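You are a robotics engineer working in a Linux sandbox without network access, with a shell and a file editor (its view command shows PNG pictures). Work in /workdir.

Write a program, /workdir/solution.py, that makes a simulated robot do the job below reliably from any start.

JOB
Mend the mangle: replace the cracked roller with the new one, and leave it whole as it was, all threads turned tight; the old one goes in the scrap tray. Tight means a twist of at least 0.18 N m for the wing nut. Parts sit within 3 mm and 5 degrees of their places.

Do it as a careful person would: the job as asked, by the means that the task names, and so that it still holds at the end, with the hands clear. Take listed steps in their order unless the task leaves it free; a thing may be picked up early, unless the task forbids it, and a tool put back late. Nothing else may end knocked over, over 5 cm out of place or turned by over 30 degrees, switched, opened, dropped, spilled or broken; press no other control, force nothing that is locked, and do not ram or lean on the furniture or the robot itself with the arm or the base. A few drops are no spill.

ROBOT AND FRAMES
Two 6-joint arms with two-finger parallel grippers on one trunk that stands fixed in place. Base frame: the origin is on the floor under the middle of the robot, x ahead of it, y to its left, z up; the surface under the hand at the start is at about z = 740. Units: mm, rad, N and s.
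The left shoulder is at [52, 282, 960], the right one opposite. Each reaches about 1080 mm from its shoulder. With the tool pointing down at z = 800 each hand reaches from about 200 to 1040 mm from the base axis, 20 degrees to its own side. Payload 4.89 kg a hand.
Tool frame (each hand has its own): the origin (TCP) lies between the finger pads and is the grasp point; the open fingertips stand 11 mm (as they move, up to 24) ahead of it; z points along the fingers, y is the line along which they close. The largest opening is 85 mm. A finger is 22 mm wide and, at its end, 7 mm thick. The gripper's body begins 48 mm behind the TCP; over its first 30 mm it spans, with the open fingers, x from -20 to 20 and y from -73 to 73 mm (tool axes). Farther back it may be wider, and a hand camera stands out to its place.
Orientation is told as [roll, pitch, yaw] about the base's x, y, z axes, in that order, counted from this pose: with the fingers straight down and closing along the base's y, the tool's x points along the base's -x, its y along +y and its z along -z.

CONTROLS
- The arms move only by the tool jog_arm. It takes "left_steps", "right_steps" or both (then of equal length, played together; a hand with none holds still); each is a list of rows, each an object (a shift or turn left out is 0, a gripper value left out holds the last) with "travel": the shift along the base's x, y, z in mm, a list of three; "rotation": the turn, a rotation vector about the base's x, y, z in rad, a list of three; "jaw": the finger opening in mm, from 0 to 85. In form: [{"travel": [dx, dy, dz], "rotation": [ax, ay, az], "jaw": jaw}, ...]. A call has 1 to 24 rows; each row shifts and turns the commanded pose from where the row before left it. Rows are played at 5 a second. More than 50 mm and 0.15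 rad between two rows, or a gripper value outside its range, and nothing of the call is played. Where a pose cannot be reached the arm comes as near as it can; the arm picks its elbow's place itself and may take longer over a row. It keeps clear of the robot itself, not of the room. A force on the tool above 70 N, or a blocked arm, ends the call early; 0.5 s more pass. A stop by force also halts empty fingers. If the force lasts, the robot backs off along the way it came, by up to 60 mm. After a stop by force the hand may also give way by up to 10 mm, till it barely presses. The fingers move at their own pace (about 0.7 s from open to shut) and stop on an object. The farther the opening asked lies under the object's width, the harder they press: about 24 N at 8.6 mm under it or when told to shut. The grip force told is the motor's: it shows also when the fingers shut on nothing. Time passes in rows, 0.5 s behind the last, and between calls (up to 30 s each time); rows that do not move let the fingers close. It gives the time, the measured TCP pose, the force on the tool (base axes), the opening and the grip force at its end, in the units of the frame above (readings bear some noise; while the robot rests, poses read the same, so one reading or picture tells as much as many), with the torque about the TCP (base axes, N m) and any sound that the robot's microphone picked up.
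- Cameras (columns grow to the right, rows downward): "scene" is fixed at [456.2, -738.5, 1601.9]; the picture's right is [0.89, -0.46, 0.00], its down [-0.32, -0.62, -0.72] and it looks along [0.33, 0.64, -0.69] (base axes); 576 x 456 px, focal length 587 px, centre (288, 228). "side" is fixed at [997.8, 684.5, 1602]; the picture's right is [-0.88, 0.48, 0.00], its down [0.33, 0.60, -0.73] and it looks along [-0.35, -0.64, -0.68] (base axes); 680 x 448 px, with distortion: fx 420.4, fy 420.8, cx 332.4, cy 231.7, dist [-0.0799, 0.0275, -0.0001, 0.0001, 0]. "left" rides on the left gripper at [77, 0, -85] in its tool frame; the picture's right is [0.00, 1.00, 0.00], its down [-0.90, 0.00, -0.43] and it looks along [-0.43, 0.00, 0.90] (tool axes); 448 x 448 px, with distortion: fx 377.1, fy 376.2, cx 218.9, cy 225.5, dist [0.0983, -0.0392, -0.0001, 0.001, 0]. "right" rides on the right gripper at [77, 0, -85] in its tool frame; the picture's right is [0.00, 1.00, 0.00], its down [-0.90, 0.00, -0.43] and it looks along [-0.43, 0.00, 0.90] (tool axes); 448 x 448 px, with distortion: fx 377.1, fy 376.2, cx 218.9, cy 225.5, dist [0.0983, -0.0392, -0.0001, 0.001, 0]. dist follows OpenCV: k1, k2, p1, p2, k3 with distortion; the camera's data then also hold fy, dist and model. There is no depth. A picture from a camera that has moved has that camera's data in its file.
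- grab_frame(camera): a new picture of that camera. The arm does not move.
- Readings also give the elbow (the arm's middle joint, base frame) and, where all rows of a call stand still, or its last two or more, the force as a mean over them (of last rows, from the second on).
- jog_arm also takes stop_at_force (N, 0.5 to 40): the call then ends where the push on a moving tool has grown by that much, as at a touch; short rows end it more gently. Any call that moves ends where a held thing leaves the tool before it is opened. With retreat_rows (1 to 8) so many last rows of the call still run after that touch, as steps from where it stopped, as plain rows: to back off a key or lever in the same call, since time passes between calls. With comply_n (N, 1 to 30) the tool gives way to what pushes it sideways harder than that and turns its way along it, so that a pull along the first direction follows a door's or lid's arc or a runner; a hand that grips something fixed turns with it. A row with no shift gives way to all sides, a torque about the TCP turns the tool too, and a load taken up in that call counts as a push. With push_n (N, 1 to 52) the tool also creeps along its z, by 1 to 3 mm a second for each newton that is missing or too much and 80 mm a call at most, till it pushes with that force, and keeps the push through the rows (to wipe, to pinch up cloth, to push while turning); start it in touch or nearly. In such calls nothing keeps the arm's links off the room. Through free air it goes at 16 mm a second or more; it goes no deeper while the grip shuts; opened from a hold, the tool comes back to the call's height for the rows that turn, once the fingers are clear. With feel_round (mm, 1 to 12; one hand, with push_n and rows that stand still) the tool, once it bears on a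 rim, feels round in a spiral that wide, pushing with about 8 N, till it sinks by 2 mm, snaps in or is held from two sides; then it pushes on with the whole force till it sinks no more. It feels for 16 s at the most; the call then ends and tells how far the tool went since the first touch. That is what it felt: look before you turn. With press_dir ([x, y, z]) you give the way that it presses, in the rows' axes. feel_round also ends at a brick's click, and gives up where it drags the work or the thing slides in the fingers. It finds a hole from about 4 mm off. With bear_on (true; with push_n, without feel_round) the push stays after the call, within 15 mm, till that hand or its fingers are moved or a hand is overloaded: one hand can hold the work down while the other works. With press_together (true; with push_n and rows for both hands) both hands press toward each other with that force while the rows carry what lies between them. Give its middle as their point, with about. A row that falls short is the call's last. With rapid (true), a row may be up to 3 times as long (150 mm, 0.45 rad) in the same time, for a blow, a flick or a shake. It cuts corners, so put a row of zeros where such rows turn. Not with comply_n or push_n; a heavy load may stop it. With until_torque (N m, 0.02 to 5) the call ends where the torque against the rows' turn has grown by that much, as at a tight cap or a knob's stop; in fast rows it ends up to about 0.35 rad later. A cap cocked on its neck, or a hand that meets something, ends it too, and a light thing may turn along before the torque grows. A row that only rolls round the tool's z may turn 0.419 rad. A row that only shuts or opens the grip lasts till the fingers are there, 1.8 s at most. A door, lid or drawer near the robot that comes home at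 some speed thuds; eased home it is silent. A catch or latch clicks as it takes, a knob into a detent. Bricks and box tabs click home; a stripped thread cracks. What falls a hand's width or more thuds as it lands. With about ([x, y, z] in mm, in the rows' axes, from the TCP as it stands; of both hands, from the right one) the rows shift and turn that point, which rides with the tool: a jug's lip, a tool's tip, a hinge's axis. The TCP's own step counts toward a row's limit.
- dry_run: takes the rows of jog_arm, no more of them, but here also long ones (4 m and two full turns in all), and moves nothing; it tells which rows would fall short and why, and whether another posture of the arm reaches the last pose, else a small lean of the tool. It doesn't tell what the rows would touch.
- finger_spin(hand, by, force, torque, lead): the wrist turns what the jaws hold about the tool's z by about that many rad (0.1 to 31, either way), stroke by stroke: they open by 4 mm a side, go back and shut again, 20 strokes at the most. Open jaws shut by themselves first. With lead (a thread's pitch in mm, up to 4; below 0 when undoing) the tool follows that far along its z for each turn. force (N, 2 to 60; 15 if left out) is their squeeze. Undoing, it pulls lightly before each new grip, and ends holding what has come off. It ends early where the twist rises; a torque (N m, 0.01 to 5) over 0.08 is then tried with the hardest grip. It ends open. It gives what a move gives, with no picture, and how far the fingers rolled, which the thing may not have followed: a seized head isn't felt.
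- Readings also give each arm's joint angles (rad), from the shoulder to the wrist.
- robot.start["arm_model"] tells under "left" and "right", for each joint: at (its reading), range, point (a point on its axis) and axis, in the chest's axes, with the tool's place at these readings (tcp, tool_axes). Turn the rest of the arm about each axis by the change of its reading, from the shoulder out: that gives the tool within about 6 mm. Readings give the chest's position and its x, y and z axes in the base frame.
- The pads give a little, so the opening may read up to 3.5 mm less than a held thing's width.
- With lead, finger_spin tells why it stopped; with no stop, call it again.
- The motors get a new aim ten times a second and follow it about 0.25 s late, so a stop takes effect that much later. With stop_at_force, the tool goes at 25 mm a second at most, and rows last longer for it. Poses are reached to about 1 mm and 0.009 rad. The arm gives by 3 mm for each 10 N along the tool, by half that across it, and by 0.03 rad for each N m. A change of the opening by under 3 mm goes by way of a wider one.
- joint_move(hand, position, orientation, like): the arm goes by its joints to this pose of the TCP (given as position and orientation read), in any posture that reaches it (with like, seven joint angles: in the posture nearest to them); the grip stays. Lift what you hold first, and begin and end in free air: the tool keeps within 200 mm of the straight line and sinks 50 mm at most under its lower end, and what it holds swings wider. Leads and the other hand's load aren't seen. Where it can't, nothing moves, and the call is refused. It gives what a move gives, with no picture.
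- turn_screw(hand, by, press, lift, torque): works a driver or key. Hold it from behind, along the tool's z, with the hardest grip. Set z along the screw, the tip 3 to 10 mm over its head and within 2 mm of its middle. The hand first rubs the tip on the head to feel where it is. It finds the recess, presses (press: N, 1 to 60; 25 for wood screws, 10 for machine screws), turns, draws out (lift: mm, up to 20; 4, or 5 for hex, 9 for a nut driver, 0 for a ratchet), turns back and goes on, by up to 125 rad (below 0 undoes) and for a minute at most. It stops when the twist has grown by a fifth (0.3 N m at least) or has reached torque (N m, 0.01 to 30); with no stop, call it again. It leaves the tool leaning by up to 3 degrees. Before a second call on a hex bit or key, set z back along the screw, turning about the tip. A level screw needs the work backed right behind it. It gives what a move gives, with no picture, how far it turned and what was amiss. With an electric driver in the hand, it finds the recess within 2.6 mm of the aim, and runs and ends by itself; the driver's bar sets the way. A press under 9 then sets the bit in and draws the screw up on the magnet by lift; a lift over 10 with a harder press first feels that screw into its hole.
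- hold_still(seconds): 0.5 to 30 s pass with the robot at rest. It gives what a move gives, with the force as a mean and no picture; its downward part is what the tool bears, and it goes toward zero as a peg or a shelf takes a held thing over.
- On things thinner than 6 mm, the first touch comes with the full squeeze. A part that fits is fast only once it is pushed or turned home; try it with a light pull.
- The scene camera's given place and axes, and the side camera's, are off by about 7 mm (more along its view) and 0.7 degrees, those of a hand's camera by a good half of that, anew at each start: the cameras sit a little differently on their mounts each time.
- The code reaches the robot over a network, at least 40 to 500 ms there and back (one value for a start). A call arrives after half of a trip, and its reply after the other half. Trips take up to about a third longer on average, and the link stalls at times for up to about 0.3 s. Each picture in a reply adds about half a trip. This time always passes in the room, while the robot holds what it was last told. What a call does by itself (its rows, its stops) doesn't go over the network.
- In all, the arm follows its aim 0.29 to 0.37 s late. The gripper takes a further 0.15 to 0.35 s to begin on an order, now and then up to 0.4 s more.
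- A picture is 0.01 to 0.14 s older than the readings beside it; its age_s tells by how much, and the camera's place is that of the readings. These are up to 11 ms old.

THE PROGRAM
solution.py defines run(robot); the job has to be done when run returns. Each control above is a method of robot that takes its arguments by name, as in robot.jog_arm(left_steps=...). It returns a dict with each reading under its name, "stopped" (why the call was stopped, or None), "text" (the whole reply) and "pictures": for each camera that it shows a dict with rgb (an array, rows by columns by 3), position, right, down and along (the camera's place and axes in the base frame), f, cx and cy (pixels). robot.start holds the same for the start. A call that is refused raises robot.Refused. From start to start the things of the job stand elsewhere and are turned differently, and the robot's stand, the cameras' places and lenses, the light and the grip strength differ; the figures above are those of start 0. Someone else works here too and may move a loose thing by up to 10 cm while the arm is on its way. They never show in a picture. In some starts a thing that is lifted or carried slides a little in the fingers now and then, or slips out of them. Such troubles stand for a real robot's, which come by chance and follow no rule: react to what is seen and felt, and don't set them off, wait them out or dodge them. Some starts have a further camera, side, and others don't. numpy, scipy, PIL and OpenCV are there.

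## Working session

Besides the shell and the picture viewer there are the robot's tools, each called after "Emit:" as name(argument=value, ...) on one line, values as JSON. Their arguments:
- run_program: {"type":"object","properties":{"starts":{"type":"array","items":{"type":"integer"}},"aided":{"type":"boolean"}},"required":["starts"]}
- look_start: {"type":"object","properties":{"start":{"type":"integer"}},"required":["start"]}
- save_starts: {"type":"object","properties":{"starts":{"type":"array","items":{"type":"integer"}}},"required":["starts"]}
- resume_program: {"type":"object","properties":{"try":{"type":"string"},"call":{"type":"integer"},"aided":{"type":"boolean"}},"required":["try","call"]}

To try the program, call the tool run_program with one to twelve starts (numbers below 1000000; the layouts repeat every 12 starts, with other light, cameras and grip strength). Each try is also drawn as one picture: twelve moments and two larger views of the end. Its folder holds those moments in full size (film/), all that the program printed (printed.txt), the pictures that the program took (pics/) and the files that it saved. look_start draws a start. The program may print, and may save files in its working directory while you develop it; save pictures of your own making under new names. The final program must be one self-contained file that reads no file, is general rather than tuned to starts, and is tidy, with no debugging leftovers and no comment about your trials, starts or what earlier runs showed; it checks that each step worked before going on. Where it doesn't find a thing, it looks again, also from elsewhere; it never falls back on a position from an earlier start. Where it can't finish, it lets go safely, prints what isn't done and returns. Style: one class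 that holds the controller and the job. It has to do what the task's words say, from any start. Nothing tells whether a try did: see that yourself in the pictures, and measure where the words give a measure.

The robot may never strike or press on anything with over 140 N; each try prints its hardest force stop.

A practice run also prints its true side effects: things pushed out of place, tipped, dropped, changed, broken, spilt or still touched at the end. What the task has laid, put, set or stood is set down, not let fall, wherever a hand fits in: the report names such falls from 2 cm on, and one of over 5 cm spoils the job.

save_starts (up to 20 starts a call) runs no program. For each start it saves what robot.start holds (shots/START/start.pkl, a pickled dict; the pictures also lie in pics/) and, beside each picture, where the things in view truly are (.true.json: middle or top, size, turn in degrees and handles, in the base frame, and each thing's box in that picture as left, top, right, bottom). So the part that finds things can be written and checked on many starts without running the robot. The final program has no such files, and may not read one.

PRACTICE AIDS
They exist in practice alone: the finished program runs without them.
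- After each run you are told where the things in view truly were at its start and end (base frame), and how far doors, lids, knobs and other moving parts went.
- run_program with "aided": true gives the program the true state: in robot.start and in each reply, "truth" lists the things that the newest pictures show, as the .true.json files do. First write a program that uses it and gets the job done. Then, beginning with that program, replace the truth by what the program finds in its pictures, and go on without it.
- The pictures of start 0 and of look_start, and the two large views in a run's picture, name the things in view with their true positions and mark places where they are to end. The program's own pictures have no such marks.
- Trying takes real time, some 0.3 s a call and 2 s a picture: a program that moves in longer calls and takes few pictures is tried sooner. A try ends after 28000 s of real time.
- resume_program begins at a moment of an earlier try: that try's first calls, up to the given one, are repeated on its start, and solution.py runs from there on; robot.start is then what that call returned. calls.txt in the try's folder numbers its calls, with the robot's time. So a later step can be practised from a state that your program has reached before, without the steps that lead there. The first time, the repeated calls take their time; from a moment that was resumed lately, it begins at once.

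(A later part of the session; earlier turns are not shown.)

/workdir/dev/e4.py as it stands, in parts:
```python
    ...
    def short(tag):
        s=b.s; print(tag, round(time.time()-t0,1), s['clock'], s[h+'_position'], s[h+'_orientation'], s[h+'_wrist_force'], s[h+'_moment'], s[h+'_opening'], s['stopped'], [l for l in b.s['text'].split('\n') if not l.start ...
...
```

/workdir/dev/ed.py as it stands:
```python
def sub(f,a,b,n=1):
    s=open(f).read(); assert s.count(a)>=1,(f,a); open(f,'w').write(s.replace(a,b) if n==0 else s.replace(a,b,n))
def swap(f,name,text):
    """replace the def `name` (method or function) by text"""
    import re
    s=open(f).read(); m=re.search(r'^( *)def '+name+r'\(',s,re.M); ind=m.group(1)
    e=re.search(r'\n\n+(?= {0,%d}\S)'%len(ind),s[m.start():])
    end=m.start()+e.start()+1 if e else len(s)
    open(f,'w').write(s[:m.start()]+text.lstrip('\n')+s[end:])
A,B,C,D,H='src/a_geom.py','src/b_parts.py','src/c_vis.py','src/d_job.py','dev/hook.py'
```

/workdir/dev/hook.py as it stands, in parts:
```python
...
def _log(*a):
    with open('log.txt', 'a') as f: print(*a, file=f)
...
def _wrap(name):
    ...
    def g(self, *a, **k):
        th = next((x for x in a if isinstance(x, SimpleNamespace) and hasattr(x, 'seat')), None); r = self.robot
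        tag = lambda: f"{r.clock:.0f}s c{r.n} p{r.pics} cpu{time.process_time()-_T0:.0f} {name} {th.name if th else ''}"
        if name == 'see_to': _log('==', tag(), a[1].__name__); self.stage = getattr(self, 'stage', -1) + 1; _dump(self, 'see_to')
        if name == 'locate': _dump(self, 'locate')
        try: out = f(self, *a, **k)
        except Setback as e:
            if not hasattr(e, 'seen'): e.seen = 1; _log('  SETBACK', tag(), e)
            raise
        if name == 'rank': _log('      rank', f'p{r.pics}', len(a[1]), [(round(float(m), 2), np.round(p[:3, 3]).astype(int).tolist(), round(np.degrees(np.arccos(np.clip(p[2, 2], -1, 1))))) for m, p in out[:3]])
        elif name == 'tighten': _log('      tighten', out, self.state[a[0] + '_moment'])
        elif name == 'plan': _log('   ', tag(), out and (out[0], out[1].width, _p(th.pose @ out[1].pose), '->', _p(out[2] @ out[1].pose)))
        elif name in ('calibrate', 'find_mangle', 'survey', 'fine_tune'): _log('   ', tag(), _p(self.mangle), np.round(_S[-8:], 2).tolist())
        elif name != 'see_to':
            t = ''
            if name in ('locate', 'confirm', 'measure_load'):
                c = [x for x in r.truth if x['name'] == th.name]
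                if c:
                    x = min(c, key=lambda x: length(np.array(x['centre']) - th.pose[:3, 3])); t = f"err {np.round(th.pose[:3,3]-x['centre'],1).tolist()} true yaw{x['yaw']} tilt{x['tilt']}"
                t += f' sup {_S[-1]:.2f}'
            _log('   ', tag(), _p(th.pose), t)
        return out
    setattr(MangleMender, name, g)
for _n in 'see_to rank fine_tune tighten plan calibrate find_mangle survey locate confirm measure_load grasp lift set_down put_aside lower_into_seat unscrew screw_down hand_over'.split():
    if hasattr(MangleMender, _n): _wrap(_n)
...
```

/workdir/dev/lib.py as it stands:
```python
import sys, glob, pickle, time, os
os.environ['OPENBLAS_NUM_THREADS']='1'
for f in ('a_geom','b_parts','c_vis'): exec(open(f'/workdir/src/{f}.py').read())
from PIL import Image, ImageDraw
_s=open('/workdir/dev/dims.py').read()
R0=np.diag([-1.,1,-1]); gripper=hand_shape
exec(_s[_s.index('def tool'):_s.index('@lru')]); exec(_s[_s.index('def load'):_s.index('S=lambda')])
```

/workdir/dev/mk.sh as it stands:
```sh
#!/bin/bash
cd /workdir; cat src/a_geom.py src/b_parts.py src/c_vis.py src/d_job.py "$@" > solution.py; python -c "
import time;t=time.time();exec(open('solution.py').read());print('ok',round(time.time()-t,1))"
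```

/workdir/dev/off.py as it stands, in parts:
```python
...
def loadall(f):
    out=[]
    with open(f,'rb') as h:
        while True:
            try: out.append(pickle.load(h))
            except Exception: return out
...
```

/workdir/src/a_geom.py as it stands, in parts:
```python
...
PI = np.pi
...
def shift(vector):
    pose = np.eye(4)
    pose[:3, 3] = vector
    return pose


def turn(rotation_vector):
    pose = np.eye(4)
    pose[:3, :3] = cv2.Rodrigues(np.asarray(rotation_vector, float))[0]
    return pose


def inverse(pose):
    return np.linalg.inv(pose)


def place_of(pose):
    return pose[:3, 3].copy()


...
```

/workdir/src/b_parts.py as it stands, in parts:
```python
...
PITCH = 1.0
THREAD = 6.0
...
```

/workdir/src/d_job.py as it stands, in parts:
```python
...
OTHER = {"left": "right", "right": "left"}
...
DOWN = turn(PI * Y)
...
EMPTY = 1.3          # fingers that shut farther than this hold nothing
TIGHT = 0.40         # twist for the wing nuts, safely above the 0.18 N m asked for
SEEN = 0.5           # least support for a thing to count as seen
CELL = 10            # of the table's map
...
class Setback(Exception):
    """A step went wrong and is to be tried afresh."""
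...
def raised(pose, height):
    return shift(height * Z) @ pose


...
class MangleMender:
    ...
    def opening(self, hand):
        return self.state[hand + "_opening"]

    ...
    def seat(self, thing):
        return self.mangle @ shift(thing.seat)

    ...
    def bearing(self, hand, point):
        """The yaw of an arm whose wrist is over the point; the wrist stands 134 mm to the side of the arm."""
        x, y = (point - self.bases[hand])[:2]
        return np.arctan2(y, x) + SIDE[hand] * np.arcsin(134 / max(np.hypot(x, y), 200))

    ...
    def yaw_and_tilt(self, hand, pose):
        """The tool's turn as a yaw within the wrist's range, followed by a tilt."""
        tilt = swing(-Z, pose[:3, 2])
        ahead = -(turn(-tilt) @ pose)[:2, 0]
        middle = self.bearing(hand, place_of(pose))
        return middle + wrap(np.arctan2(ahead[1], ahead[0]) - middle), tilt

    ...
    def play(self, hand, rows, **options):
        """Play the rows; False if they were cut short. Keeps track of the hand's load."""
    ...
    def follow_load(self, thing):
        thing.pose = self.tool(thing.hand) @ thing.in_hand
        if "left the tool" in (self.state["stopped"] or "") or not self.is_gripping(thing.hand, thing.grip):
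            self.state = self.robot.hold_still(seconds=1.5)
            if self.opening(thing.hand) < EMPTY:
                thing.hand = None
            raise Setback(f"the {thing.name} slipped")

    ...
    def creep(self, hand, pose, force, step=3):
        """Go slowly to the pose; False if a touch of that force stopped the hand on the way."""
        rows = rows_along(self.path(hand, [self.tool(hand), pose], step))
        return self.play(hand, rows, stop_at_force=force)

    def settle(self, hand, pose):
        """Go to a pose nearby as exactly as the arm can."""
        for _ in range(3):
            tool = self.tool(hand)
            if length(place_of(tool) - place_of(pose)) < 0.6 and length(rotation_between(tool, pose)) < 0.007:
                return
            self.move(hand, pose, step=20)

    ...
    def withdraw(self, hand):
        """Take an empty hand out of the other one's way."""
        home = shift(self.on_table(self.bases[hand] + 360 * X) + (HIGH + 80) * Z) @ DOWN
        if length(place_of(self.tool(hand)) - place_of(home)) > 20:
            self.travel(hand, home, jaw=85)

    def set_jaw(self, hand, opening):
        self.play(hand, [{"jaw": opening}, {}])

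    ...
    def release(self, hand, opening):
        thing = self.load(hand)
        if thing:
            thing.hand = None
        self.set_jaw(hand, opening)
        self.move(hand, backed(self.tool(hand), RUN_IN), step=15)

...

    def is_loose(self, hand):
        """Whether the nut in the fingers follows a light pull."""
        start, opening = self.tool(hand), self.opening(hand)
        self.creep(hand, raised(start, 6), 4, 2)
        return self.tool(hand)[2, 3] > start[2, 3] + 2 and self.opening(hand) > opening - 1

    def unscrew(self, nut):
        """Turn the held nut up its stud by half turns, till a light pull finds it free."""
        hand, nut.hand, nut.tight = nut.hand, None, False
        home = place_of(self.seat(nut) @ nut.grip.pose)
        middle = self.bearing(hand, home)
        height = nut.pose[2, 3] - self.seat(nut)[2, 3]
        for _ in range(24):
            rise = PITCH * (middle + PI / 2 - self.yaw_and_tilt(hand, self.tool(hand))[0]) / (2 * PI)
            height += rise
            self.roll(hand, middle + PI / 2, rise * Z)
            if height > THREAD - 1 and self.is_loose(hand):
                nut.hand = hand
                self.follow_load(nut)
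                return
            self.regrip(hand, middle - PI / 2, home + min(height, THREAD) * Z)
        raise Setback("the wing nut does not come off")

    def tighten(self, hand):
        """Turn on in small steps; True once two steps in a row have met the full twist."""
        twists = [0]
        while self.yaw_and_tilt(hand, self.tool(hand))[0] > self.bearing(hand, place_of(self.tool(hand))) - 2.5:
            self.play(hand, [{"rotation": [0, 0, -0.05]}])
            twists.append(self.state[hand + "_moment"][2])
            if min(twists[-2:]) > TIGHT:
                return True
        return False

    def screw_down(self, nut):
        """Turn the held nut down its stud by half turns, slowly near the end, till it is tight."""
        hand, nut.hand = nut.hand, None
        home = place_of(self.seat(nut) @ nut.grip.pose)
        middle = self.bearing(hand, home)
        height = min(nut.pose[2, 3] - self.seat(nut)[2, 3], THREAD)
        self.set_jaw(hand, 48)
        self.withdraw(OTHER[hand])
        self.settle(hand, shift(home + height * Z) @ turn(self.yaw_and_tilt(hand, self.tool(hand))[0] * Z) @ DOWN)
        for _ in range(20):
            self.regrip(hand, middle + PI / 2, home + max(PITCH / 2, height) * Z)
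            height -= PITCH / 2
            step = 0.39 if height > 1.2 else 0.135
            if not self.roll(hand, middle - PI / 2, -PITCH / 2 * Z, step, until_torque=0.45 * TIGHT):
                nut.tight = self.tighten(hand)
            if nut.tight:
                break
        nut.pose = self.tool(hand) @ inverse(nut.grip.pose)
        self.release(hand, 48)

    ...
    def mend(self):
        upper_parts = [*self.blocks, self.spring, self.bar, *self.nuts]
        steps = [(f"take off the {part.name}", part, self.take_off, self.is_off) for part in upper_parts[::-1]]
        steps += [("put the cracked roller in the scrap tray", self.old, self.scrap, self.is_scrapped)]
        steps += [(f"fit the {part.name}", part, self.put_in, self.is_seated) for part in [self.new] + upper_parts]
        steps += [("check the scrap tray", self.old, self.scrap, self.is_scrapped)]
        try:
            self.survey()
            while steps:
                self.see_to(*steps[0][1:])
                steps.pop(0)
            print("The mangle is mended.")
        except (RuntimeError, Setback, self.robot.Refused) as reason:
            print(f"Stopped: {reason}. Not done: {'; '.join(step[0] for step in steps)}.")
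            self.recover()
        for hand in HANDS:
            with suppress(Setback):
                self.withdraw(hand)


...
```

```bash
cd /workdir && python - <<'E' 2>&1 | cut -c1-200
exec(open('dev/off.py').read())
def show(d,a,b,h):
    rec=loadall('runs/'+d+'/rec.pkl'); print(d)
    for i in range(a,b):
        x=rec[i]
        if isinstance(x[2],str): print(i,'REF'); continue
        if x[0]!='jog_arm': continue
        rows=x[1].get(h+'_steps') or []; o=x[2]
        print(i,len(rows),round(sum(r.get('rotation',[0,0,0])[2] for r in rows),2),[k for k in x[1] if 'steps' not in k],o[h+'_position'],o[h+'_orientation'],o[h+'_opening'],o[h+'_wrist_force'],o[h+'_moment'][2],(o['stopped'] or '')[11:50])
show('018_start24',478,486,'left'); show('018_start32',134,146,'left')
E
grep -n "true\|wing" runs/020_start24/printed.txt | head -5
```

```text
018_start24
478 2 -0.0 [] [726.0, 111.2, 971.2] [0.009, -0.014, -1.569] 16.3 [0.3, 0.3, 0.7] -0.01 
479 2 0.0 [] [725.9, 112.4, 971.8] [0.003, -0.007, -1.56] 16.3 [-0.3, 1.2, -0.8] 0.04 
480 5 -0.0 ['stop_at_force'] [726.1, 112.2, 962.6] [-0.002, -0.009, -1.56] 15.9 [-0.7, 1.0, 0.5] -0.01 row 5 (left hand): the force on the too
481 0 0 [] [726.1, 112.2, 962.6] [-0.002, -0.01, -1.56] 15.9 [0.0, 0.3, -0.2] 0.01 
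482 7 2.7 [] [739.9, 129.6, 964.5] [-0.016, -0.045, 0.926] 0.0 [3.3, 4.1, -2.4] -0.06 row 7 (left hand): the held thing left 
483 REF
484 2 0.0 [] [738.6, 127.5, 980.4] [-0.014, -0.037, 0.927] 0.0 [0.7, -0.5, 0.0] 0.04 
485 12 -0.93 [] [419.3, 420.5, 1118.1] [0.0, 0.0, 0.0] 85.1 [0.0, -0.9, 1.0] 0.02 
018_start32
134 8 3.14 [] [676.0, 262.4, 962.2] [-0.001, 0.004, 1.318] 16.6 [3.4, 0.6, 1.1] -0.02 
135 2 -0.0 ['stop_at_force'] [676.1, 262.4, 962.2] [0.0, 0.004, 1.32] 16.6 [2.8, 1.5, 0.2] -0.05 row 2 (left hand): the force on the too
136 11 -3.14 [] [675.8, 261.2, 961.8] [0.005, 0.003, -1.819] 16.6 [4.5, -1.1, 0.9] 0.0 
137 8 3.14 [] [675.8, 262.7, 961.9] [-0.003, 0.002, 1.318] 16.6 [5.9, 1.3, 1.2] 0.01 
138 2 -0.0 ['stop_at_force'] [675.5, 262.6, 964.4] [0.0, 0.002, 1.32] 16.6 [3.4, 2.2, -2.1] -0.01 
139 11 -3.14 [] [675.5, 260.8, 963.3] [0.002, 0.003, -1.824] 14.6 [3.9, -1.8, 0.3] 0.01 
140 8 3.14 [] [694.1, 262.8, 966.9] [-0.026, -0.047, 0.258] 0.3 [3.9, -7.8, -0.6] 0.05 row 7 (left hand): the force on the too
141 2 0.0 ['stop_at_force'] [694.8, 263.6, 970.3] [-0.021, -0.044, 0.258] 0.3 [-1.2, 0.6, -0.3] 0.01 
144 6 -0.5 [] [664.3, 271.1, 978.6] [0.002, 0.136, -0.241] 85.0 [-0.2, 0.1, 0.2] 0.05 
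1:Setback: the wing nut slipped.
2:Setback: the wing nut slipped.
3:Setback: the wing nut slipped.
4:Setback: the wing nut slipped.
5:Setback: the wing nut slipped.
```

```bash
cd /workdir && python - <<'E'
exec(open('dev/ed.py').read())
swap(D,'roll','''
    def wrist_roll(self, hand):
        """The upright tool's yaw, counted from the middle of the wrist's range."""
        tool = self.tool(hand)
        return self.yaw_and_tilt(hand, tool)[0] - self.bearing(hand, place_of(tool))

    def roll(self, hand, angle, pitch=0.0, step=0.32, **options):
        """Roll the upright tool, along a thread if a pitch is given; False if that was cut short."""
        count = int(abs(angle) / step) + 1
        travel = angle * (pitch / (2 * PI) * Z - self.wobble[hand])
        try:
            return self.play(hand, [{"rotation": [0, 0, angle / count], "travel": (travel / count).tolist()}] * count,
                             **options)
        except self.robot.Refused:
            if step < 0.15:
                raise
            return self.roll(hand, angle, pitch, 0.14, **options)
''')
swap(D,'regrip','''
    def regrip(self, hand, angle, point):
        """Let go of the nut, roll on clear of its wings and take it again with the TCP at the point.

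        The tool wobbles a little as it rolls; that is learned here and taken off the rolls to come."""
        self.set_jaw(hand, WINGS_CLEAR)
        start = place_of(self.tool(hand))
        if angle and not self.roll(hand, angle):
            raise Setback(f"the {hand} hand was held up")
        self.wobble[hand][:2] += 0.05 * angle * (place_of(self.tool(hand)) - start)[:2]
        self.play(hand, [{"travel": (0.8 * (point - place_of(self.tool(hand)))).tolist()}, {"jaw": 0}])
        if not EMPTY < self.opening(hand) < 9:
            raise Setback("the grip on the wing nut missed")
''')
swap(D,'is_loose','''
    def is_loose(self, hand):
        """Whether the nut in the fingers follows a light pull."""
        start = self.tool(hand)
        self.creep(hand, raised(start, 8), 6, 2)
        return self.tool(hand)[2, 3] > start[2, 3] + 2.5
''')
swap(D,'unscrew','''
    def unscrew(self, nut):
        """Turn the held nut up its stud by half turns, till a light pull finds it free."""
        hand, nut.hand, nut.tight = nut.hand, None, False
        home = place_of(self.seat(nut) @ nut.grip.pose)
        height = nut.pose[2, 3] - self.seat(nut)[2, 3]
        for _ in range(48):
            if height > THREAD - 1 and self.is_loose(hand):
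                nut.hand = hand
                self.follow_load(nut)
                return
            angle = PI / 2 - self.wrist_roll(hand)
            if angle < 0.5:
                self.regrip(hand, -PI, home + min(height, THREAD) * Z)
            elif self.roll(hand, angle, PITCH, until_torque=0.25 if height > 1.5 else 0.9):
                height += PITCH * angle / (2 * PI)
            else:
                break
        raise Setback("the wing nut does not come off")
''')
swap(D,'tighten','''
    def tighten(self, hand):
        """Turn on in small steps; True once two steps in a row have met the full twist."""
        twists = [0]
        while self.wrist_roll(hand) > -2.5 and self.opening(hand) < 12:
            self.play(hand, [{"rotation": [0, 0, -0.05]}])
            twists.append(self.state[hand + "_moment"][2])
            if min(twists[-2:]) > TIGHT:
                return True
        return False
''')
swap(D,'screw_down','''
    def screw_down(self, nut):
        """Turn the held nut down its stud by half turns, slowly near the end, till it is tight."""
        hand, nut.hand = nut.hand, None
        home = place_of(self.seat(nut) @ nut.grip.pose)
        height = min(nut.pose[2, 3] - self.seat(nut)[2, 3], THREAD)
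        self.set_jaw(hand, WINGS_CLEAR)
        self.withdraw(OTHER[hand])
        self.settle(hand, shift(home + height * Z) @ turn(self.yaw_and_tilt(hand, self.tool(hand))[0] * Z) @ DOWN)
        for _ in range(20):
            self.regrip(hand, PI if self.wrist_roll(hand) < -1 else 0, home + max(PITCH / 2, height) * Z)
            angle = -PI / 2 - self.wrist_roll(hand)
            height += PITCH * angle / (2 * PI)
            if not self.roll(hand, angle, PITCH, 0.32 if height > 1.2 else 0.135, until_torque=0.18):
                nut.tight = self.tighten(hand)
                break
        nut.pose = self.tool(hand) @ inverse(nut.grip.pose)
        self.release(hand, WINGS_CLEAR)
''')
sub(D,'TIGHT = 0.40 ','TIGHT = 0.35 ')
sub(D,'SEEN = 0.5 ','WINGS_CLEAR = 48     # fingers this far open can roll round a wing nut\nSEEN = 0.5 ')
sub(H,"""_log('      tighten', out, self.state[a[0] + '_moment'])""","""_log('      tighten', out, self.state[a[0] + '_moment'], self.opening(a[0]), self.state[a[0] + '_grip_force'])""")
sub(D,'with suppress(Setback):\n                self.withdraw(hand)','with suppress(Setback, self.robot.Refused):\n                self.withdraw(hand)')
E
dev/mk.sh dev/hook.py
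```

```text
ok 0.6
```

Emit:
run_program(starts=[24,37,38,39,40,41,42,43,44,45,46,47], aided=true)

```text
start 24: the program ran to its end; ended at 1586 s after 824 calls; force stops 0; side effects: none; picture: runs/021_start24/film.png
truly, at the start (base frame, mm): new roller middle [727.0, 363.0, 765.0], turned 6.0 degrees; bearing block middle [744.0, 112.0, 870.0], turned -90.0 degrees; bearing block middle [744.0, -112.0, 870.0], turned -90.0 degrees; leaf spring middle [744.0, 0.0, 902.0], turned -90.0 degrees; top bar middle [744.0, 0.0, 923.0], turned -90.0 degrees; wing nut middle [726.0, 112.0, 942.0], turned -90.0 degrees; wing nut middle [762.0, -112.0, 942.0], turned -90.0 degrees; cracked roller middle [744.0, 0.0, 843.0], turned -90.0 degrees; scrap top [874.0, -310.0, 744.0], turned -90.0 degrees
truly, at the end (base frame, mm): new roller middle [744.0, 0.0, 842.0], turned -90.0 degrees; bearing block middle [745.0, -112.0, 869.0], turned -90.0 degrees; leaf spring middle [744.0, 1.0, 901.0], turned -90.0 degrees; top bar middle [744.0, 0.0, 923.0], turned -90.0 degrees; wing nut middle [726.0, 112.0, 942.0], turned 55.0 degrees; wing nut middle [762.0, -112.0, 942.0], turned -124.0 degrees; cracked roller middle [873.0, -311.0, 765.0], turned -90.0 degrees; scrap top [874.0, -310.0, 744.0], turned -90.0 degrees
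truly, parts that move: mangle crank turns from 0 (shut) to 360 (open) degrees: 0 at the start, 0 to 0 on the way, 0 at the end
Setback: the bearing block slipped.
Setback: the bearing block does not come free.
Setback: the bearing block is no longer where it was.
Setback: the leaf spring slipped.
The mangle is mended.

start 37: the program ran to its end; ended at 1575 s after 691 calls; force stops 0; side effects: none; picture: runs/021_start37/film.png
truly, at the start (base frame, mm): new roller middle [749.0, 163.0, 761.0], turned -20.0 degrees; bearing block middle [794.0, 62.0, 870.0], turned -90.0 degrees; bearing block middle [794.0, -162.0, 870.0], turned -90.0 degrees; leaf spring middle [794.0, -50.0, 902.0], turned -90.0 degrees; top bar middle [794.0, -50.0, 923.0], turned -90.0 degrees; wing nut middle [776.0, 62.0, 942.0], turned -90.0 degrees; wing nut middle [812.0, -162.0, 942.0], turned -90.0 degrees; cracked roller middle [794.0, -50.0, 843.0], turned -90.0 degrees; scrap top [924.0, -360.0, 744.0], turned -90.0 degrees
truly, at the end (base frame, mm): new roller middle [794.0, -49.0, 842.0], turned -90.0 degrees; bearing block middle [795.0, -163.0, 869.0], turned -90.0 degrees; leaf spring middle [795.0, -50.0, 901.0], turned -90.0 degrees; top bar middle [794.0, -49.0, 923.0], turned -90.0 degrees; wing nut middle [776.0, 62.0, 942.0], turned -125.0 degrees; wing nut middle [812.0, -162.0, 942.0], turned 55.0 degrees; cracked roller middle [921.0, -359.0, 765.0], turned -90.0 degrees; scrap top [924.0, -360.0, 744.0], turned -90.0 degrees
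truly, parts that move: mangle crank turns from 0 (shut) to 360 (open) degrees: 0 at the start, 0 to 0 on the way, 0 at the end
The mangle is mended.

start 38: the program ran to its end; ended at 1314 s after 694 calls; force stops 0; side effects: none; picture: runs/021_start38/film.png
truly, at the start (base frame, mm): new roller middle [718.0, 373.0, 761.0], turned 105.0 degrees; bearing block middle [794.0, 162.0, 870.0], turned -90.0 degrees; bearing block middle [794.0, -62.0, 870.0], turned -90.0 degrees; leaf spring middle [794.0, 50.0, 902.0], turned -90.0 degrees; top bar middle [794.0, 50.0, 923.0], turned -90.0 degrees; wing nut middle [776.0, 162.0, 942.0], turned -90.0 degrees; wing nut middle [812.0, -62.0, 942.0], turned -90.0 degrees; cracked roller middle [794.0, 50.0, 843.0], turned -90.0 degrees; scrap top [924.0, -260.0, 744.0], turned -90.0 degrees
truly, at the end (base frame, mm): new roller middle [793.0, 51.0, 842.0], turned 90.0 degrees; bearing block middle [795.0, 161.0, 869.0], turned -90.0 degrees; bearing block middle [795.0, -62.0, 869.0], turned -90.0 degrees; leaf spring middle [795.0, 51.0, 901.0], turned -90.0 degrees; top bar middle [794.0, 49.0, 923.0], turned -90.0 degrees; wing nut middle [776.0, 162.0, 942.0], turned 54.0 degrees; wing nut middle [812.0, -62.0, 942.0], turned -128.0 degrees; cracked roller middle [929.0, -261.0, 765.0], turned -90.0 degrees; scrap top [924.0, -260.0, 744.0], turned -90.0 degrees
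truly, parts that move: mangle crank turns from 0 (shut) to 360 (open) degrees: 0 at the start, 0 to 0 on the way, 0 at the end
The mangle is mended.

start 39: the program ran to its end; ended at 1681 s after 793 calls; force stops 0; side effects: none; picture: runs/021_start39/film.png
truly, at the start (base frame, mm): new roller middle [1000.0, 303.0, 765.0], turned -24.0 degrees; bearing block middle [794.0, 62.0, 870.0], turned -90.0 degrees; bearing block middle [794.0, -162.0, 870.0], turned -90.0 degrees; leaf spring middle [794.0, -50.0, 902.0], turned -90.0 degrees; top bar middle [794.0, -50.0, 923.0], turned -90.0 degrees; wing nut middle [776.0, 62.0, 942.0], turned -90.0 degrees; wing nut middle [812.0, -162.0, 942.0], turned -90.0 degrees; cracked roller middle [794.0, -50.0, 843.0], turned -90.0 degrees; scrap top [924.0, -360.0, 744.0], turned -90.0 degrees
truly, at the end (base frame, mm): new roller middle [793.0, -50.0, 842.0], turned -90.0 degrees; bearing block middle [795.0, 63.0, 869.0], turned -90.0 degrees; bearing block middle [794.0, -163.0, 869.0], turned -90.0 degrees; leaf spring middle [794.0, -50.0, 901.0], turned -90.0 degrees; top bar middle [793.0, -51.0, 923.0], turned -90.0 degrees; wing nut middle [776.0, 62.0, 942.0], turned -125.0 degrees; wing nut middle [812.0, -162.0, 942.0], turned 53.0 degrees; cracked roller middle [926.0, -359.0, 765.0], turned -90.0 degrees; scrap top [924.0, -360.0, 744.0], turned -90.0 degrees
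truly, parts that move: mangle crank turns from 0 (shut) to 360 (open) degrees: 0 at the start, 0 to 0 on the way, 0 at the end
Setback: the leaf spring slipped.
Setback: the bearing block slipped.
Setback: the bearing block is no longer where it was.
The mangle is mended.

start 40: the program ran to its end; ended at 1707 s after 805 calls; force stops 0; side effects: none; picture: runs/021_start40/film.png
truly, at the start (base frame, mm): new roller middle [941.0, 333.0, 761.0], turned -80.0 degrees; bearing block middle [744.0, 62.0, 870.0], turned -90.0 degrees; bearing block middle [744.0, -162.0, 870.0], turned -90.0 degrees; leaf spring middle [744.0, -50.0, 902.0], turned -90.0 degrees; top bar middle [744.0, -50.0, 923.0], turned -90.0 degrees; wing nut middle [726.0, 62.0, 942.0], turned -90.0 degrees; wing nut middle [762.0, -162.0, 942.0], turned -90.0 degrees; cracked roller middle [744.0, -50.0, 843.0], turned -90.0 degrees; scrap top [874.0, -360.0, 744.0], turned -90.0 degrees
truly, at the end (base frame, mm): new roller middle [743.0, -48.0, 842.0], turned -90.0 degrees; bearing block middle [745.0, -163.0, 869.0], turned -90.0 degrees; leaf spring middle [745.0, -50.0, 902.0], turned -90.0 degrees; top bar middle [744.0, -50.0, 923.0], turned -90.0 degrees; wing nut middle [726.0, 62.0, 942.0], turned -125.0 degrees; wing nut middle [762.0, -162.0, 942.0], turned 51.0 degrees; cracked roller middle [878.0, -359.0, 765.0], turned -90.0 degrees; scrap top [874.0, -360.0, 744.0], turned -90.0 degrees
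truly, parts that move: mangle crank turns from 0 (shut) to 360 (open) degrees: 0 at the start, 0 to 0 on the way, 0 at the end
The mangle is mended.

start 41: the program ran to its end; ended at 1056 s after 658 calls; force stops 0; side effects: none; picture: runs/021_start41/film.png
truly, at the start (base frame, mm): new roller middle [850.0, 205.0, 761.0], turned -111.0 degrees; bearing block middle [694.0, 262.0, 870.0], turned -90.0 degrees; bearing block middle [694.0, 38.0, 870.0], turned -90.0 degrees; top bar middle [694.0, 150.0, 923.0], turned -90.0 degrees; wing nut middle [676.0, 262.0, 942.0], turned -90.0 degrees; wing nut middle [712.0, 38.0, 942.0], turned -90.0 degrees; cracked roller middle [694.0, 150.0, 843.0], turned -90.0 degrees; scrap top [824.0, -160.0, 744.0], turned -90.0 degrees; mangle crank middle [694.0, 141.0, 798.0], turned to 0.0 degrees (shut 0.0, open 360.0)
truly, at the end (base frame, mm): new roller middle [693.0, 152.0, 843.0], turned -90.0 degrees; bearing block middle [695.0, 262.0, 870.0], turned -90.0 degrees; bearing block middle [694.0, 37.0, 870.0], turned -90.0 degrees; leaf spring middle [554.0, 128.0, 753.0], turned -84.0 degrees; top bar middle [511.0, 40.0, 748.0], turned -90.0 degrees; wing nut middle [600.0, 451.0, 751.0], turned 90.0 degrees; wing nut middle [520.0, -230.0, 751.0], turned -91.0 degrees; cracked roller middle [817.0, -160.0, 765.0], turned -90.0 degrees; scrap top [824.0, -160.0, 744.0], turned -90.0 degrees
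truly, parts that move: mangle crank turns from 0 (shut) to 360 (open) degrees: 0 at the start, 0 to 0 on the way, 0 at the end
Setback: the leaf spring slipped.
Setback: there is no way to take hold of the leaf spring.
Setback: there is no way to take hold of the leaf spring.
Setback: there is no way to take hold of the leaf spring.
Setback: there is no way to take hold of the leaf spring.
Setback: there is no way to take hold of the leaf spring.
Setback: there is no way to take hold of the leaf spring.
Setback: there is no way to take hold of the leaf spring.
Setback: there is no way to take hold of the leaf spring.
Setback: there is no way to take hold of the leaf spring.
Setback: there is no way to take hold of the leaf spring.
Setback: there is no way to take hold of the leaf spring.
Setback: there is no way to take hold of the leaf spring.
Setback: there is no way to take hold of the leaf spring.
Stopped: the leaf spring would not go where it should. Not done: fit the leaf spring; fit the top bar; fit the wing nut; fit the wing nut; check the scrap tray.

start 42: the program ran to its end; ended at 1425 s after 710 calls; force stops 0; side effects: none; picture: runs/021_start42/film.png
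truly, at the start (base frame, mm): new roller middle [724.0, 155.0, 761.0], turned 35.0 degrees; bearing block middle [794.0, 62.0, 870.0], turned -90.0 degrees; bearing block middle [794.0, -162.0, 870.0], turned -90.0 degrees; leaf spring middle [794.0, -50.0, 902.0], turned -90.0 degrees; top bar middle [794.0, -50.0, 923.0], turned -90.0 degrees; wing nut middle [776.0, 62.0, 942.0], turned -90.0 degrees; wing nut middle [812.0, -162.0, 942.0], turned -90.0 degrees; cracked roller middle [794.0, -50.0, 843.0], turned -90.0 degrees; scrap top [924.0, -360.0, 744.0], turned -90.0 degrees
truly, at the end (base frame, mm): new roller middle [795.0, -51.0, 842.0], turned 90.0 degrees; bearing block middle [794.0, 62.0, 869.0], turned -90.0 degrees; bearing block middle [794.0, -162.0, 869.0], turned -90.0 degrees; leaf spring middle [793.0, -51.0, 901.0], turned -90.0 degrees; top bar middle [794.0, -51.0, 923.0], turned -90.0 degrees; wing nut middle [776.0, 62.0, 942.0], turned -132.0 degrees; wing nut middle [812.0, -162.0, 942.0], turned 55.0 degrees; cracked roller middle [923.0, -359.0, 765.0], turned -90.0 degrees; scrap top [924.0, -360.0, 744.0], turned -90.0 degrees
truly, parts that move: mangle crank turns from 0 (shut) to 360 (open) degrees: 0 at the start, 0 to 0 on the way, 0 at the end
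The mangle is mended.

start 43: the program ran to its end; ended at 534 s after 286 calls; force stops 0; side effects: none; picture: runs/021_start43/film.png
truly, at the start (base frame, mm): new roller middle [754.0, 267.0, 761.0], turned 60.0 degrees; bearing block middle [594.0, 262.0, 870.0], turned -90.0 degrees; bearing block middle [594.0, 38.0, 870.0], turned -90.0 degrees; leaf spring middle [594.0, 150.0, 902.0], turned -90.0 degrees; top bar middle [594.0, 150.0, 923.0], turned -90.0 degrees; wing nut middle [576.0, 262.0, 942.0], turned -90.0 degrees; wing nut middle [612.0, 38.0, 942.0], turned -90.0 degrees; cracked roller middle [594.0, 150.0, 843.0], turned -90.0 degrees; scrap top [724.0, -160.0, 744.0], turned -90.0 degrees; mangle crank middle [594.0, 141.0, 798.0], turned to 0.0 degrees (shut 0.0, open 360.0)
truly, at the end (base frame, mm): new roller middle [754.0, 267.0, 761.0], turned 60.0 degrees; bearing block middle [594.0, 262.0, 870.0], turned -90.0 degrees; bearing block middle [594.0, 38.0, 870.0], turned -90.0 degrees; leaf spring middle [594.0, 150.0, 902.0], turned -90.0 degrees; top bar middle [594.0, 150.0, 923.0], turned -90.0 degrees; wing nut middle [629.0, 360.0, 751.0], turned -90.0 degrees; wing nut middle [901.0, -179.0, 751.0], turned -90.0 degrees; cracked roller middle [594.0, 150.0, 843.0], turned -90.0 degrees; scrap top [724.0, -160.0, 744.0], turned -90.0 degrees
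truly, parts that move: mangle crank turns from 0 (shut) to 360 (open) degrees: 0 at the start, 0 to 0 on the way, 0 at the end
Setback: there is no way to take hold of the top bar.
Setback: there is no way to take hold of the top bar.
Setback: there is no way to take hold of the top bar.
Setback: there is no way to take hold of the top bar.
Setback: there is no way to take hold of the top bar.
Setback: there is no way to take hold of the top bar.
Setback: there is no way to take hold of the top bar.
Setback: there is no way to take hold of the top bar.
Setback: there is no way to take hold of the top bar.
Setback: there is no way to take hold of the top bar.
Setback: there is no way to take hold of the top bar.
Setback: there is no way to take hold of the top bar.
Setback: there is no way to take hold of the top bar.
Setback: there is no way to take hold of the top bar.
Stopped: the top bar would not go where it should. Not done: take off the top bar; take off the leaf spring; take off the bearing block; take off the bearing block; put the cracked roller in the scrap tray; fit the new roller; fit the bearing block; fit the bearing block; fit the leaf spring; fit the top bar; fit the wing nut; fit the wing nut; check the scrap tray.

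start 44: the program ran to its end; ended at 1454 s after 715 calls; force stops 0; side effects: none; picture: runs/021_start44/film.png
truly, at the start (base frame, mm): new roller middle [692.0, 486.0, 761.0], turned -32.0 degrees; bearing block middle [694.0, 262.0, 870.0], turned -90.0 degrees; bearing block middle [694.0, 38.0, 870.0], turned -90.0 degrees; leaf spring middle [694.0, 150.0, 902.0], turned -90.0 degrees; top bar middle [694.0, 150.0, 923.0], turned -90.0 degrees; wing nut middle [676.0, 262.0, 942.0], turned -90.0 degrees; wing nut middle [712.0, 38.0, 942.0], turned -90.0 degrees; cracked roller middle [694.0, 150.0, 843.0], turned -90.0 degrees; scrap top [824.0, -160.0, 744.0], turned -90.0 degrees
truly, at the end (base frame, mm): new roller middle [694.0, 149.0, 843.0], turned -90.0 degrees; bearing block middle [695.0, 263.0, 870.0], turned -90.0 degrees; bearing block middle [695.0, 38.0, 870.0], turned -90.0 degrees; leaf spring middle [693.0, 150.0, 902.0], turned -90.0 degrees; top bar middle [693.0, 150.0, 923.0], turned -90.0 degrees; wing nut middle [676.0, 262.0, 942.0], turned 54.0 degrees; wing nut middle [712.0, 38.0, 942.0], turned -125.0 degrees; cracked roller middle [822.0, -158.0, 765.0], turned -89.0 degrees; scrap top [823.0, -160.0, 744.0], turned -90.0 degrees
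truly, parts that move: mangle crank turns from 0 (shut) to 360 (open) degrees: 0 at the start, 0 to 0 on the way, 0 at the end
The mangle is mended.

start 45: the program ran to its end; ended at 1561 s after 727 calls; force stops 0; side effects: none; picture: runs/021_start45/film.png
truly, at the start (base frame, mm): new roller middle [776.0, 452.0, 764.0], turned -166.0 degrees; bearing block middle [744.0, 262.0, 870.0], turned -90.0 degrees; leaf spring middle [744.0, 150.0, 902.0], turned -90.0 degrees; top bar middle [744.0, 150.0, 923.0], turned -90.0 degrees; wing nut middle [726.0, 262.0, 942.0], turned -90.0 degrees; wing nut middle [762.0, 38.0, 942.0], turned -90.0 degrees; cracked roller middle [744.0, 150.0, 843.0], turned -90.0 degrees; scrap top [874.0, -160.0, 744.0], turned -90.0 degrees
truly, at the end (base frame, mm): new roller middle [745.0, 150.0, 842.0], turned -90.0 degrees; bearing block middle [744.0, 262.0, 869.0], turned -90.0 degrees; top bar middle [744.0, 150.0, 923.0], turned -90.0 degrees; wing nut middle [726.0, 262.0, 942.0], turned 55.0 degrees; wing nut middle [762.0, 38.0, 942.0], turned -127.0 degrees; cracked roller middle [878.0, -160.0, 765.0], turned -90.0 degrees; scrap top [874.0, -160.0, 744.0], turned -90.0 degrees
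truly, parts that move: mangle crank turns from 0 (shut) to 360 (open) degrees: 0 at the start, 0 to 0 on the way, 0 at the end
Setback: the leaf spring is no longer where it was.
The mangle is mended.

start 46: the program ran to its end; ended at 238 s after 122 calls; force stops 0; side effects: none; picture: runs/021_start46/film.png
truly, at the start (base frame, mm): new roller middle [880.0, 469.0, 764.0], turned 0.0 degrees; bearing block middle [794.0, 262.0, 870.0], turned -90.0 degrees; bearing block middle [794.0, 38.0, 870.0], turned -90.0 degrees; leaf spring middle [794.0, 150.0, 902.0], turned -90.0 degrees; top bar middle [794.0, 150.0, 923.0], turned -90.0 degrees; wing nut middle [776.0, 262.0, 942.0], turned -90.0 degrees; wing nut middle [812.0, 38.0, 942.0], turned -90.0 degrees; cracked roller middle [794.0, 150.0, 843.0], turned -90.0 degrees; scrap top [924.0, -160.0, 744.0], turned -90.0 degrees
truly, at the end (base frame, mm): new roller middle [880.0, 469.0, 764.0], turned 0.0 degrees; bearing block middle [794.0, 262.0, 870.0], turned -90.0 degrees; bearing block middle [794.0, 38.0, 870.0], turned -90.0 degrees; top bar middle [794.0, 150.0, 923.0], turned -90.0 degrees; wing nut middle [776.0, 262.0, 942.0], turned -90.0 degrees; wing nut middle [812.0, 38.0, 942.0], turned -90.0 degrees; cracked roller middle [794.0, 150.0, 843.0], turned -90.0 degrees; scrap top [924.0, -160.0, 744.0], turned -90.0 degrees
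truly, parts that move: mangle crank turns from 0 (shut) to 360 (open) degrees: 0 at the start, 0 to 0 on the way, 0 at the end
Setback: there is no way to take hold of the wing nut.
Setback: there is no way to take hold of the wing nut.
Setback: there is no way to take hold of the wing nut.
Setback: there is no way to take hold of the wing nut.
Setback: there is no way to take hold of the wing nut.
Setback: there is no way to take hold of the wing nut.
Setback: there is no way to take hold of the wing nut.
Setback: there is no way to take hold of the wing nut.
Setback: there is no way to take hold of the wing nut.
Setback: there is no way to take hold of the wing nut.
Setback: there is no way to take hold of the wing nut.
Setback: there is no way to take hold of the wing nut.
Setback: there is no way to take hold of the wing nut.
Setback: there is no way to take hold of the wing nut.
Stopped: the wing nut would not go where it should. Not done: take off the wing nut; take off the wing nut; take off the top bar; take off the leaf spring; take off the bearing block; take off the bearing block; put the cracked roller in the scrap tray; fit the new roller; fit the bearing block; fit the bearing block; fit the leaf spring; fit the top bar; fit the wing nut; fit the wing nut; check the scrap tray.

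start 47: the program ran to its end; ended at 1310 s after 695 calls; force stops 0; side effects: none; picture: runs/021_start47/film.png
truly, at the start (base frame, mm): new roller middle [817.0, 290.0, 760.0], turned 93.0 degrees; bearing block middle [744.0, 162.0, 870.0], turned -90.0 degrees; bearing block middle [744.0, -62.0, 870.0], turned -90.0 degrees; leaf spring middle [744.0, 50.0, 902.0], turned -90.0 degrees; top bar middle [744.0, 50.0, 923.0], turned -90.0 degrees; wing nut middle [726.0, 162.0, 942.0], turned -90.0 degrees; wing nut middle [762.0, -62.0, 942.0], turned -90.0 degrees; cracked roller middle [744.0, 50.0, 843.0], turned -90.0 degrees; scrap top [874.0, -260.0, 744.0], turned -90.0 degrees
truly, at the end (base frame, mm): new roller middle [744.0, 50.0, 842.0], turned 90.0 degrees; bearing block middle [745.0, 162.0, 869.0], turned -90.0 degrees; bearing block middle [745.0, -62.0, 869.0], turned -90.0 degrees; leaf spring middle [744.0, 50.0, 901.0], turned -90.0 degrees; top bar middle [743.0, 50.0, 923.0], turned -90.0 degrees; wing nut middle [726.0, 162.0, 942.0], turned 51.0 degrees; wing nut middle [762.0, -62.0, 942.0], turned -129.0 degrees; cracked roller middle [872.0, -259.0, 765.0], turned -90.0 degrees; scrap top [874.0, -260.0, 744.0], turned -90.0 degrees
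truly, parts that move: mangle crank turns from 0 (shut) to 360 (open) degrees: 0 at the start, 0 to 0 on the way, 0 at the end
The mangle is mended.
```

```bash
cd /workdir; dev/lg 021_start46 "plan wing nut None" 6 2; echo; dev/lg 021_start43 "plan top bar None" 8 2; echo; dev/lg 021_start41 "leaf spring slipped" 6 22; echo; dev/lg 021_start24 "bearing block slipped" 4 28
```

```text
rank p18 1 [(0.43, [200, 379, 761], 0), (0.39, [283, 381, 761], 1), (0.38, [193, 373, 761], 0)]
rank p18 1 [(0.45, [200, -432, 761], 0), (0.34, [263, -273, 761], 0), (0.33, [259, -473, 761], 0)]
106s c65 p18 survey  [793.9, 149.9, 739.8] yaw90.0 tilt0.0 [0.26, 0.32, 0.25, 0.32, 0.21, 0.31, 0.25, 0.33]
== 106s c65 p18 see_to wing nut take_off
rank p19 1 [(0.77, [812, 38, 942], 1)]
143s c69 p19 locate wing nut [812.0, 37.9, 942.1] yaw90.6 tilt0.0 err [-0.0, -0.1, 0.1] true yaw-90.0 tilt0 sup 0.77
143s c69 p19 plan wing nut None
rank p20 1 [(0.73, [811, 38, 942], 1)]
151s c73 p20 locate wing nut [812.0, 37.9, 942.1] yaw90.9 tilt0.0 err [-0.0, -0.1, 0.1] true yaw-90.0 tilt0 sup 0.73

433s c218 p25 unscrew wing nut [576.0, 262.1, 957.1] yaw-93.0 tilt0.2 
434s c219 p25 lift wing nut [575.5, 262.3, 965.0] yaw-93.0 tilt0.2 
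459s c226 p25 set_down wing nut [629.3, 359.3, 750.7] yaw90.1 tilt0.3 
rank p26 1 [(0.74, [629, 360, 751], 1)]
466s c230 p26 locate wing nut [629.0, 359.6, 751.0] yaw89.9 tilt0.0 err [0.0, -0.4, -0.0] true yaw-90.0 tilt0 sup 0.74
== 466s c230 p26 see_to top bar take_off
rank p27 1 [(0.79, [594, 150, 923], 2)]
470s c233 p27 locate top bar [593.9, 150.0, 923.0] yaw89.9 tilt1.8 err [-0.1, -0.0, -0.0] true yaw-90.0 tilt0 sup 0.79
470s c233 p27 plan top bar None
rank p28 1 [(0.78, [594, 150, 923], 2)]
475s c237 p28 locate top bar [593.9, 149.8, 922.7] yaw90.0 tilt2.1 err [-0.1, -0.2, -0.3] true yaw-90.0 tilt0 sup 0.78

868s c471 p73 plan leaf spring ('left', 22, '[391.1, -153.8, 774.7] yaw-0.2 tilt180.0', '->', '[694.1, 149.9, 923.5] yaw-0.1 tilt180.0')
873s c473 p74 confirm leaf spring [391.5, -153.3, 753.7] yaw89.8 tilt0.0 err [-0.5, -0.3, 0.7] true yaw-90.0 tilt0 sup 0.80
880s c478 p75 confirm leaf spring [391.7, -153.2, 753.7] yaw89.8 tilt0.0 err [-0.3, -0.2, 0.7] true yaw-90.0 tilt0 sup 0.63
884s c480 p75 grasp leaf spring [391.7, -153.2, 753.7] yaw89.8 tilt0.0 
885s c481 p75 lift leaf spring [393.1, -154.4, 761.3] yaw89.7 tilt0.3 
stop 482 left stopped in row 24 (left hand): the held thing left the tool ['heard: thud'] [677.1, 135.6, 994.9] op 0.0 F [-0.8, -0.4, -0.2]
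SETBACK 893s c483 p75 lower_into_seat leaf spring the leaf spring slipped
rank p76 1 [(0.87, [554, 127, 756], 177), (0.62, [554, 128, 763], 3), (0.31, [564, 83, 754], 105)]
rank p77 2 [(0.82, [554, 128, 753], 178), (0.82, [554, 128, 753], 178), (0.69, [554, 128, 775], 2)]
910s c492 p77 locate leaf spring [553.8, 127.6, 753.5] yaw96.4 tilt180.0 err [-0.2, -0.4, 0.5] true yaw-84.0 tilt180 sup 0.27
910s c492 p77 plan leaf spring None
915s c494 p77 plan leaf spring None
915s c496 p77 plan leaf spring ('right', 27, '[625.7, -240.0, 770.0] yaw89.9 tilt135.0', '->', '[403.0, -150.0, 779.2] yaw89.9 tilt143.0')
915s c498 p77 plan leaf spring ('right', 27, '[625.7, -240.0, 770.0] yaw89.9 tilt135.0', '->', '[403.0, -150.0, 779.2] yaw89.9 tilt143.0')
915s c500 p77 plan leaf spring ('right', 27, '[412.4, -150.0, 771.7] yaw89.9 tilt142.5', '->', '[635.1, -240.0, 777.5] yaw89.9 tilt135.5')
915s c502 p77 plan leaf spring ('right', 27, '[412.4, -150.0, 771.7] yaw89.9 tilt142.5', '->', '[635.1, -240.0, 777.5] yaw89.9 tilt135.5')
915s c502 p77 plan leaf spring None
rank p78 1 [(0.76, [554, 128, 754], 179)]
922s c505 p78 locate leaf spring [553.9, 127.9, 753.5] yaw96.2 tilt180.0 err [-0.1, -0.1, 0.5] true yaw-84.0 tilt180 sup 0.76
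922s c505 p78 plan leaf spring None
927s c507 p78 plan leaf spring None
927s c509 p78 plan leaf spring ('right', 27, '[625.7, -240.0, 770.0] yaw89.9 tilt135.0', '->', '[403.0, -150.0, 779.2] yaw89.9 tilt143.0')
927s c511 p78 plan leaf spring ('right', 27, '[625.7, -240.0, 770.0] yaw89.9 tilt135.0', '->', '[403.0, -150.0, 779.2] yaw89.9 tilt143.0')
927s c513 p78 plan leaf spring ('right', 27, '[412.4, -150.0, 771.7] yaw89.9 tilt142.5', '->', '[635.1, -240.0, 777.5] yaw89.9 tilt135.5')
927s c515 p78 plan leaf spring ('right', 27, '[412.4, -150.0, 771.7] yaw89.9 tilt142.5', '->', '[635.1, -240.0, 777.5] yaw89.9 tilt135.5')
927s c515 p78 plan leaf spring None
rank p79 1 [(0.76, [553, 128, 754], 179)]
934s c518 p79 locate leaf spring [553.5, 128.4, 753.5] yaw96.1 tilt180.0 err [-0.5, 0.4, 0.5] true yaw-84.0 tilt180 sup 0.76
934s c518 p79 plan leaf spring None

578s c292 p39 plan bearing block ('left', 29, '[744.7, 112.0, 896.7] yaw91.4 tilt179.7', '->', '[570.0, 240.0, 785.7] yaw90.0 tilt180.0')
584s c294 p40 confirm bearing block [744.4, 111.9, 869.4] yaw90.1 tilt0.5 err [0.4, -0.1, -0.6] true yaw-90.0 tilt2 sup 0.88
592s c299 p41 confirm bearing block [744.2, 111.8, 869.3] yaw89.9 tilt2.2 err [0.2, -0.2, -0.7] true yaw-90.0 tilt2 sup 0.78
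595s c301 p41 grasp bearing block [744.2, 111.8, 869.3] yaw89.9 tilt2.2 
SETBACK 599s c303 p41 lift bearing block the bearing block slipped
SETBACK 608s c309 p41 lift bearing block the bearing block does not come free
rank p42 1 []
rank p42 1 [(0.78, [745, 112, 869], 2), (0.39, [714, 62, 929], 93), (0.36, [716, 63, 934], 177)]
rank p43 2 [(0.84, [745, 112, 870], 0), (0.84, [745, 112, 870], 1)]
621s c316 p43 locate bearing block [744.6, 111.8, 870.1] yaw90.0 tilt0.5 err [0.6, -0.2, 0.1] true yaw-90.0 tilt1 sup 0.14
621s c318 p43 plan bearing block ('left', 29, '[744.8, 111.9, 897.1] yaw90.0 tilt179.5', '->', '[570.0, 240.0, 785.7] yaw90.0 tilt180.0')
629s c320 p44 confirm bearing block [744.6, 111.6, 869.4] yaw90.1 tilt0.9 err [0.6, -0.4, -0.6] true yaw-90.0 tilt1 sup 0.81
634s c323 p45 confirm bearing block [744.5, 111.6, 869.5] yaw90.1 tilt1.0 err [0.5, -0.4, -0.5] true yaw-90.0 tilt1 sup 0.74
637s c325 p45 grasp bearing block [744.5, 111.6, 869.5] yaw90.1 tilt1.0 
641s c326 p45 lift bearing block [744.8, 111.7, 941.0] yaw90.2 tilt0.9 
652s c330 p45 set_down bearing block [570.2, 240.2, 758.9] yaw89.8 tilt0.2 
rank p46 1 [(0.91, [569, 240, 759], 1)]
655s c333 p46 locate bearing block [569.3, 240.0, 758.7] yaw89.5 tilt0.0 err [0.3, 0.0, -0.3] true yaw-90.0 tilt0 sup 0.91
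== 655s c333 p46 see_to cracked roller scrap
rank p47 1 [(0.88, [743, 0, 843], 1)]
rank p47 1 [(0.89, [743, 0, 842], 2)]
rank p48 2 [(0.77, [743, 0, 843], 5), (0.38, [741, 3, 847], 6)]
662s c339 p48 locate cracked roller [743.3, 0.2, 842.5] yaw89.9 tilt0.3 err [0.3, 0.2, -0.5] true yaw-90.0 tilt5 sup 0.16
rank p49 1 [(0.74, [874, -310, 740], 4)]
671s c343 p49 locate scrap tray [874.2, -309.8, 739.7] yaw90.0 tilt0.0 err [0.2, 0.2, -12.3] true yaw-90.0 tilt0 sup 0.74
671s c345 p49 plan cracked roller ('right', 42, '[743.3, 0.2, 852.5] yaw179.9 tilt179.7', '->', '[874.2, -309.8, 774.7] yaw180.0 tilt180.0')
677s c347 p50 confirm cracked roller [743.2, 0.3, 843.3] yaw90.0 tilt0.2 err [0.2, 0.3, 0.3] true yaw-90.0 tilt5 sup 0.81
685s c352 p51 confirm cracked roller [743.1, 0.3, 843.4] yaw90.0 tilt0.2 err [0.1, 0.3, 0.4] true yaw-90.0 tilt5 sup 0.87
688s c354 p51 grasp cracked roller [743.1, 0.3, 843.4] yaw90.0 tilt0.2 
694s c355 p51 lift cracked roller [743.4, 0.4, 947.6] yaw90.0 tilt0.5 
716s c362 p51 set_down cracked roller [874.8, -310.8, 765.2] yaw89.9 tilt0.4 
rank p52 1 [(0.77, [872, -311, 766], 0)]
722s c366 p52 locate cracked roller [872.2, -310.7, 766.1] yaw89.7 tilt0.3 err [-0.8, 0.3, 1.1] true yaw-90.0 tilt12 sup 0.77
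```

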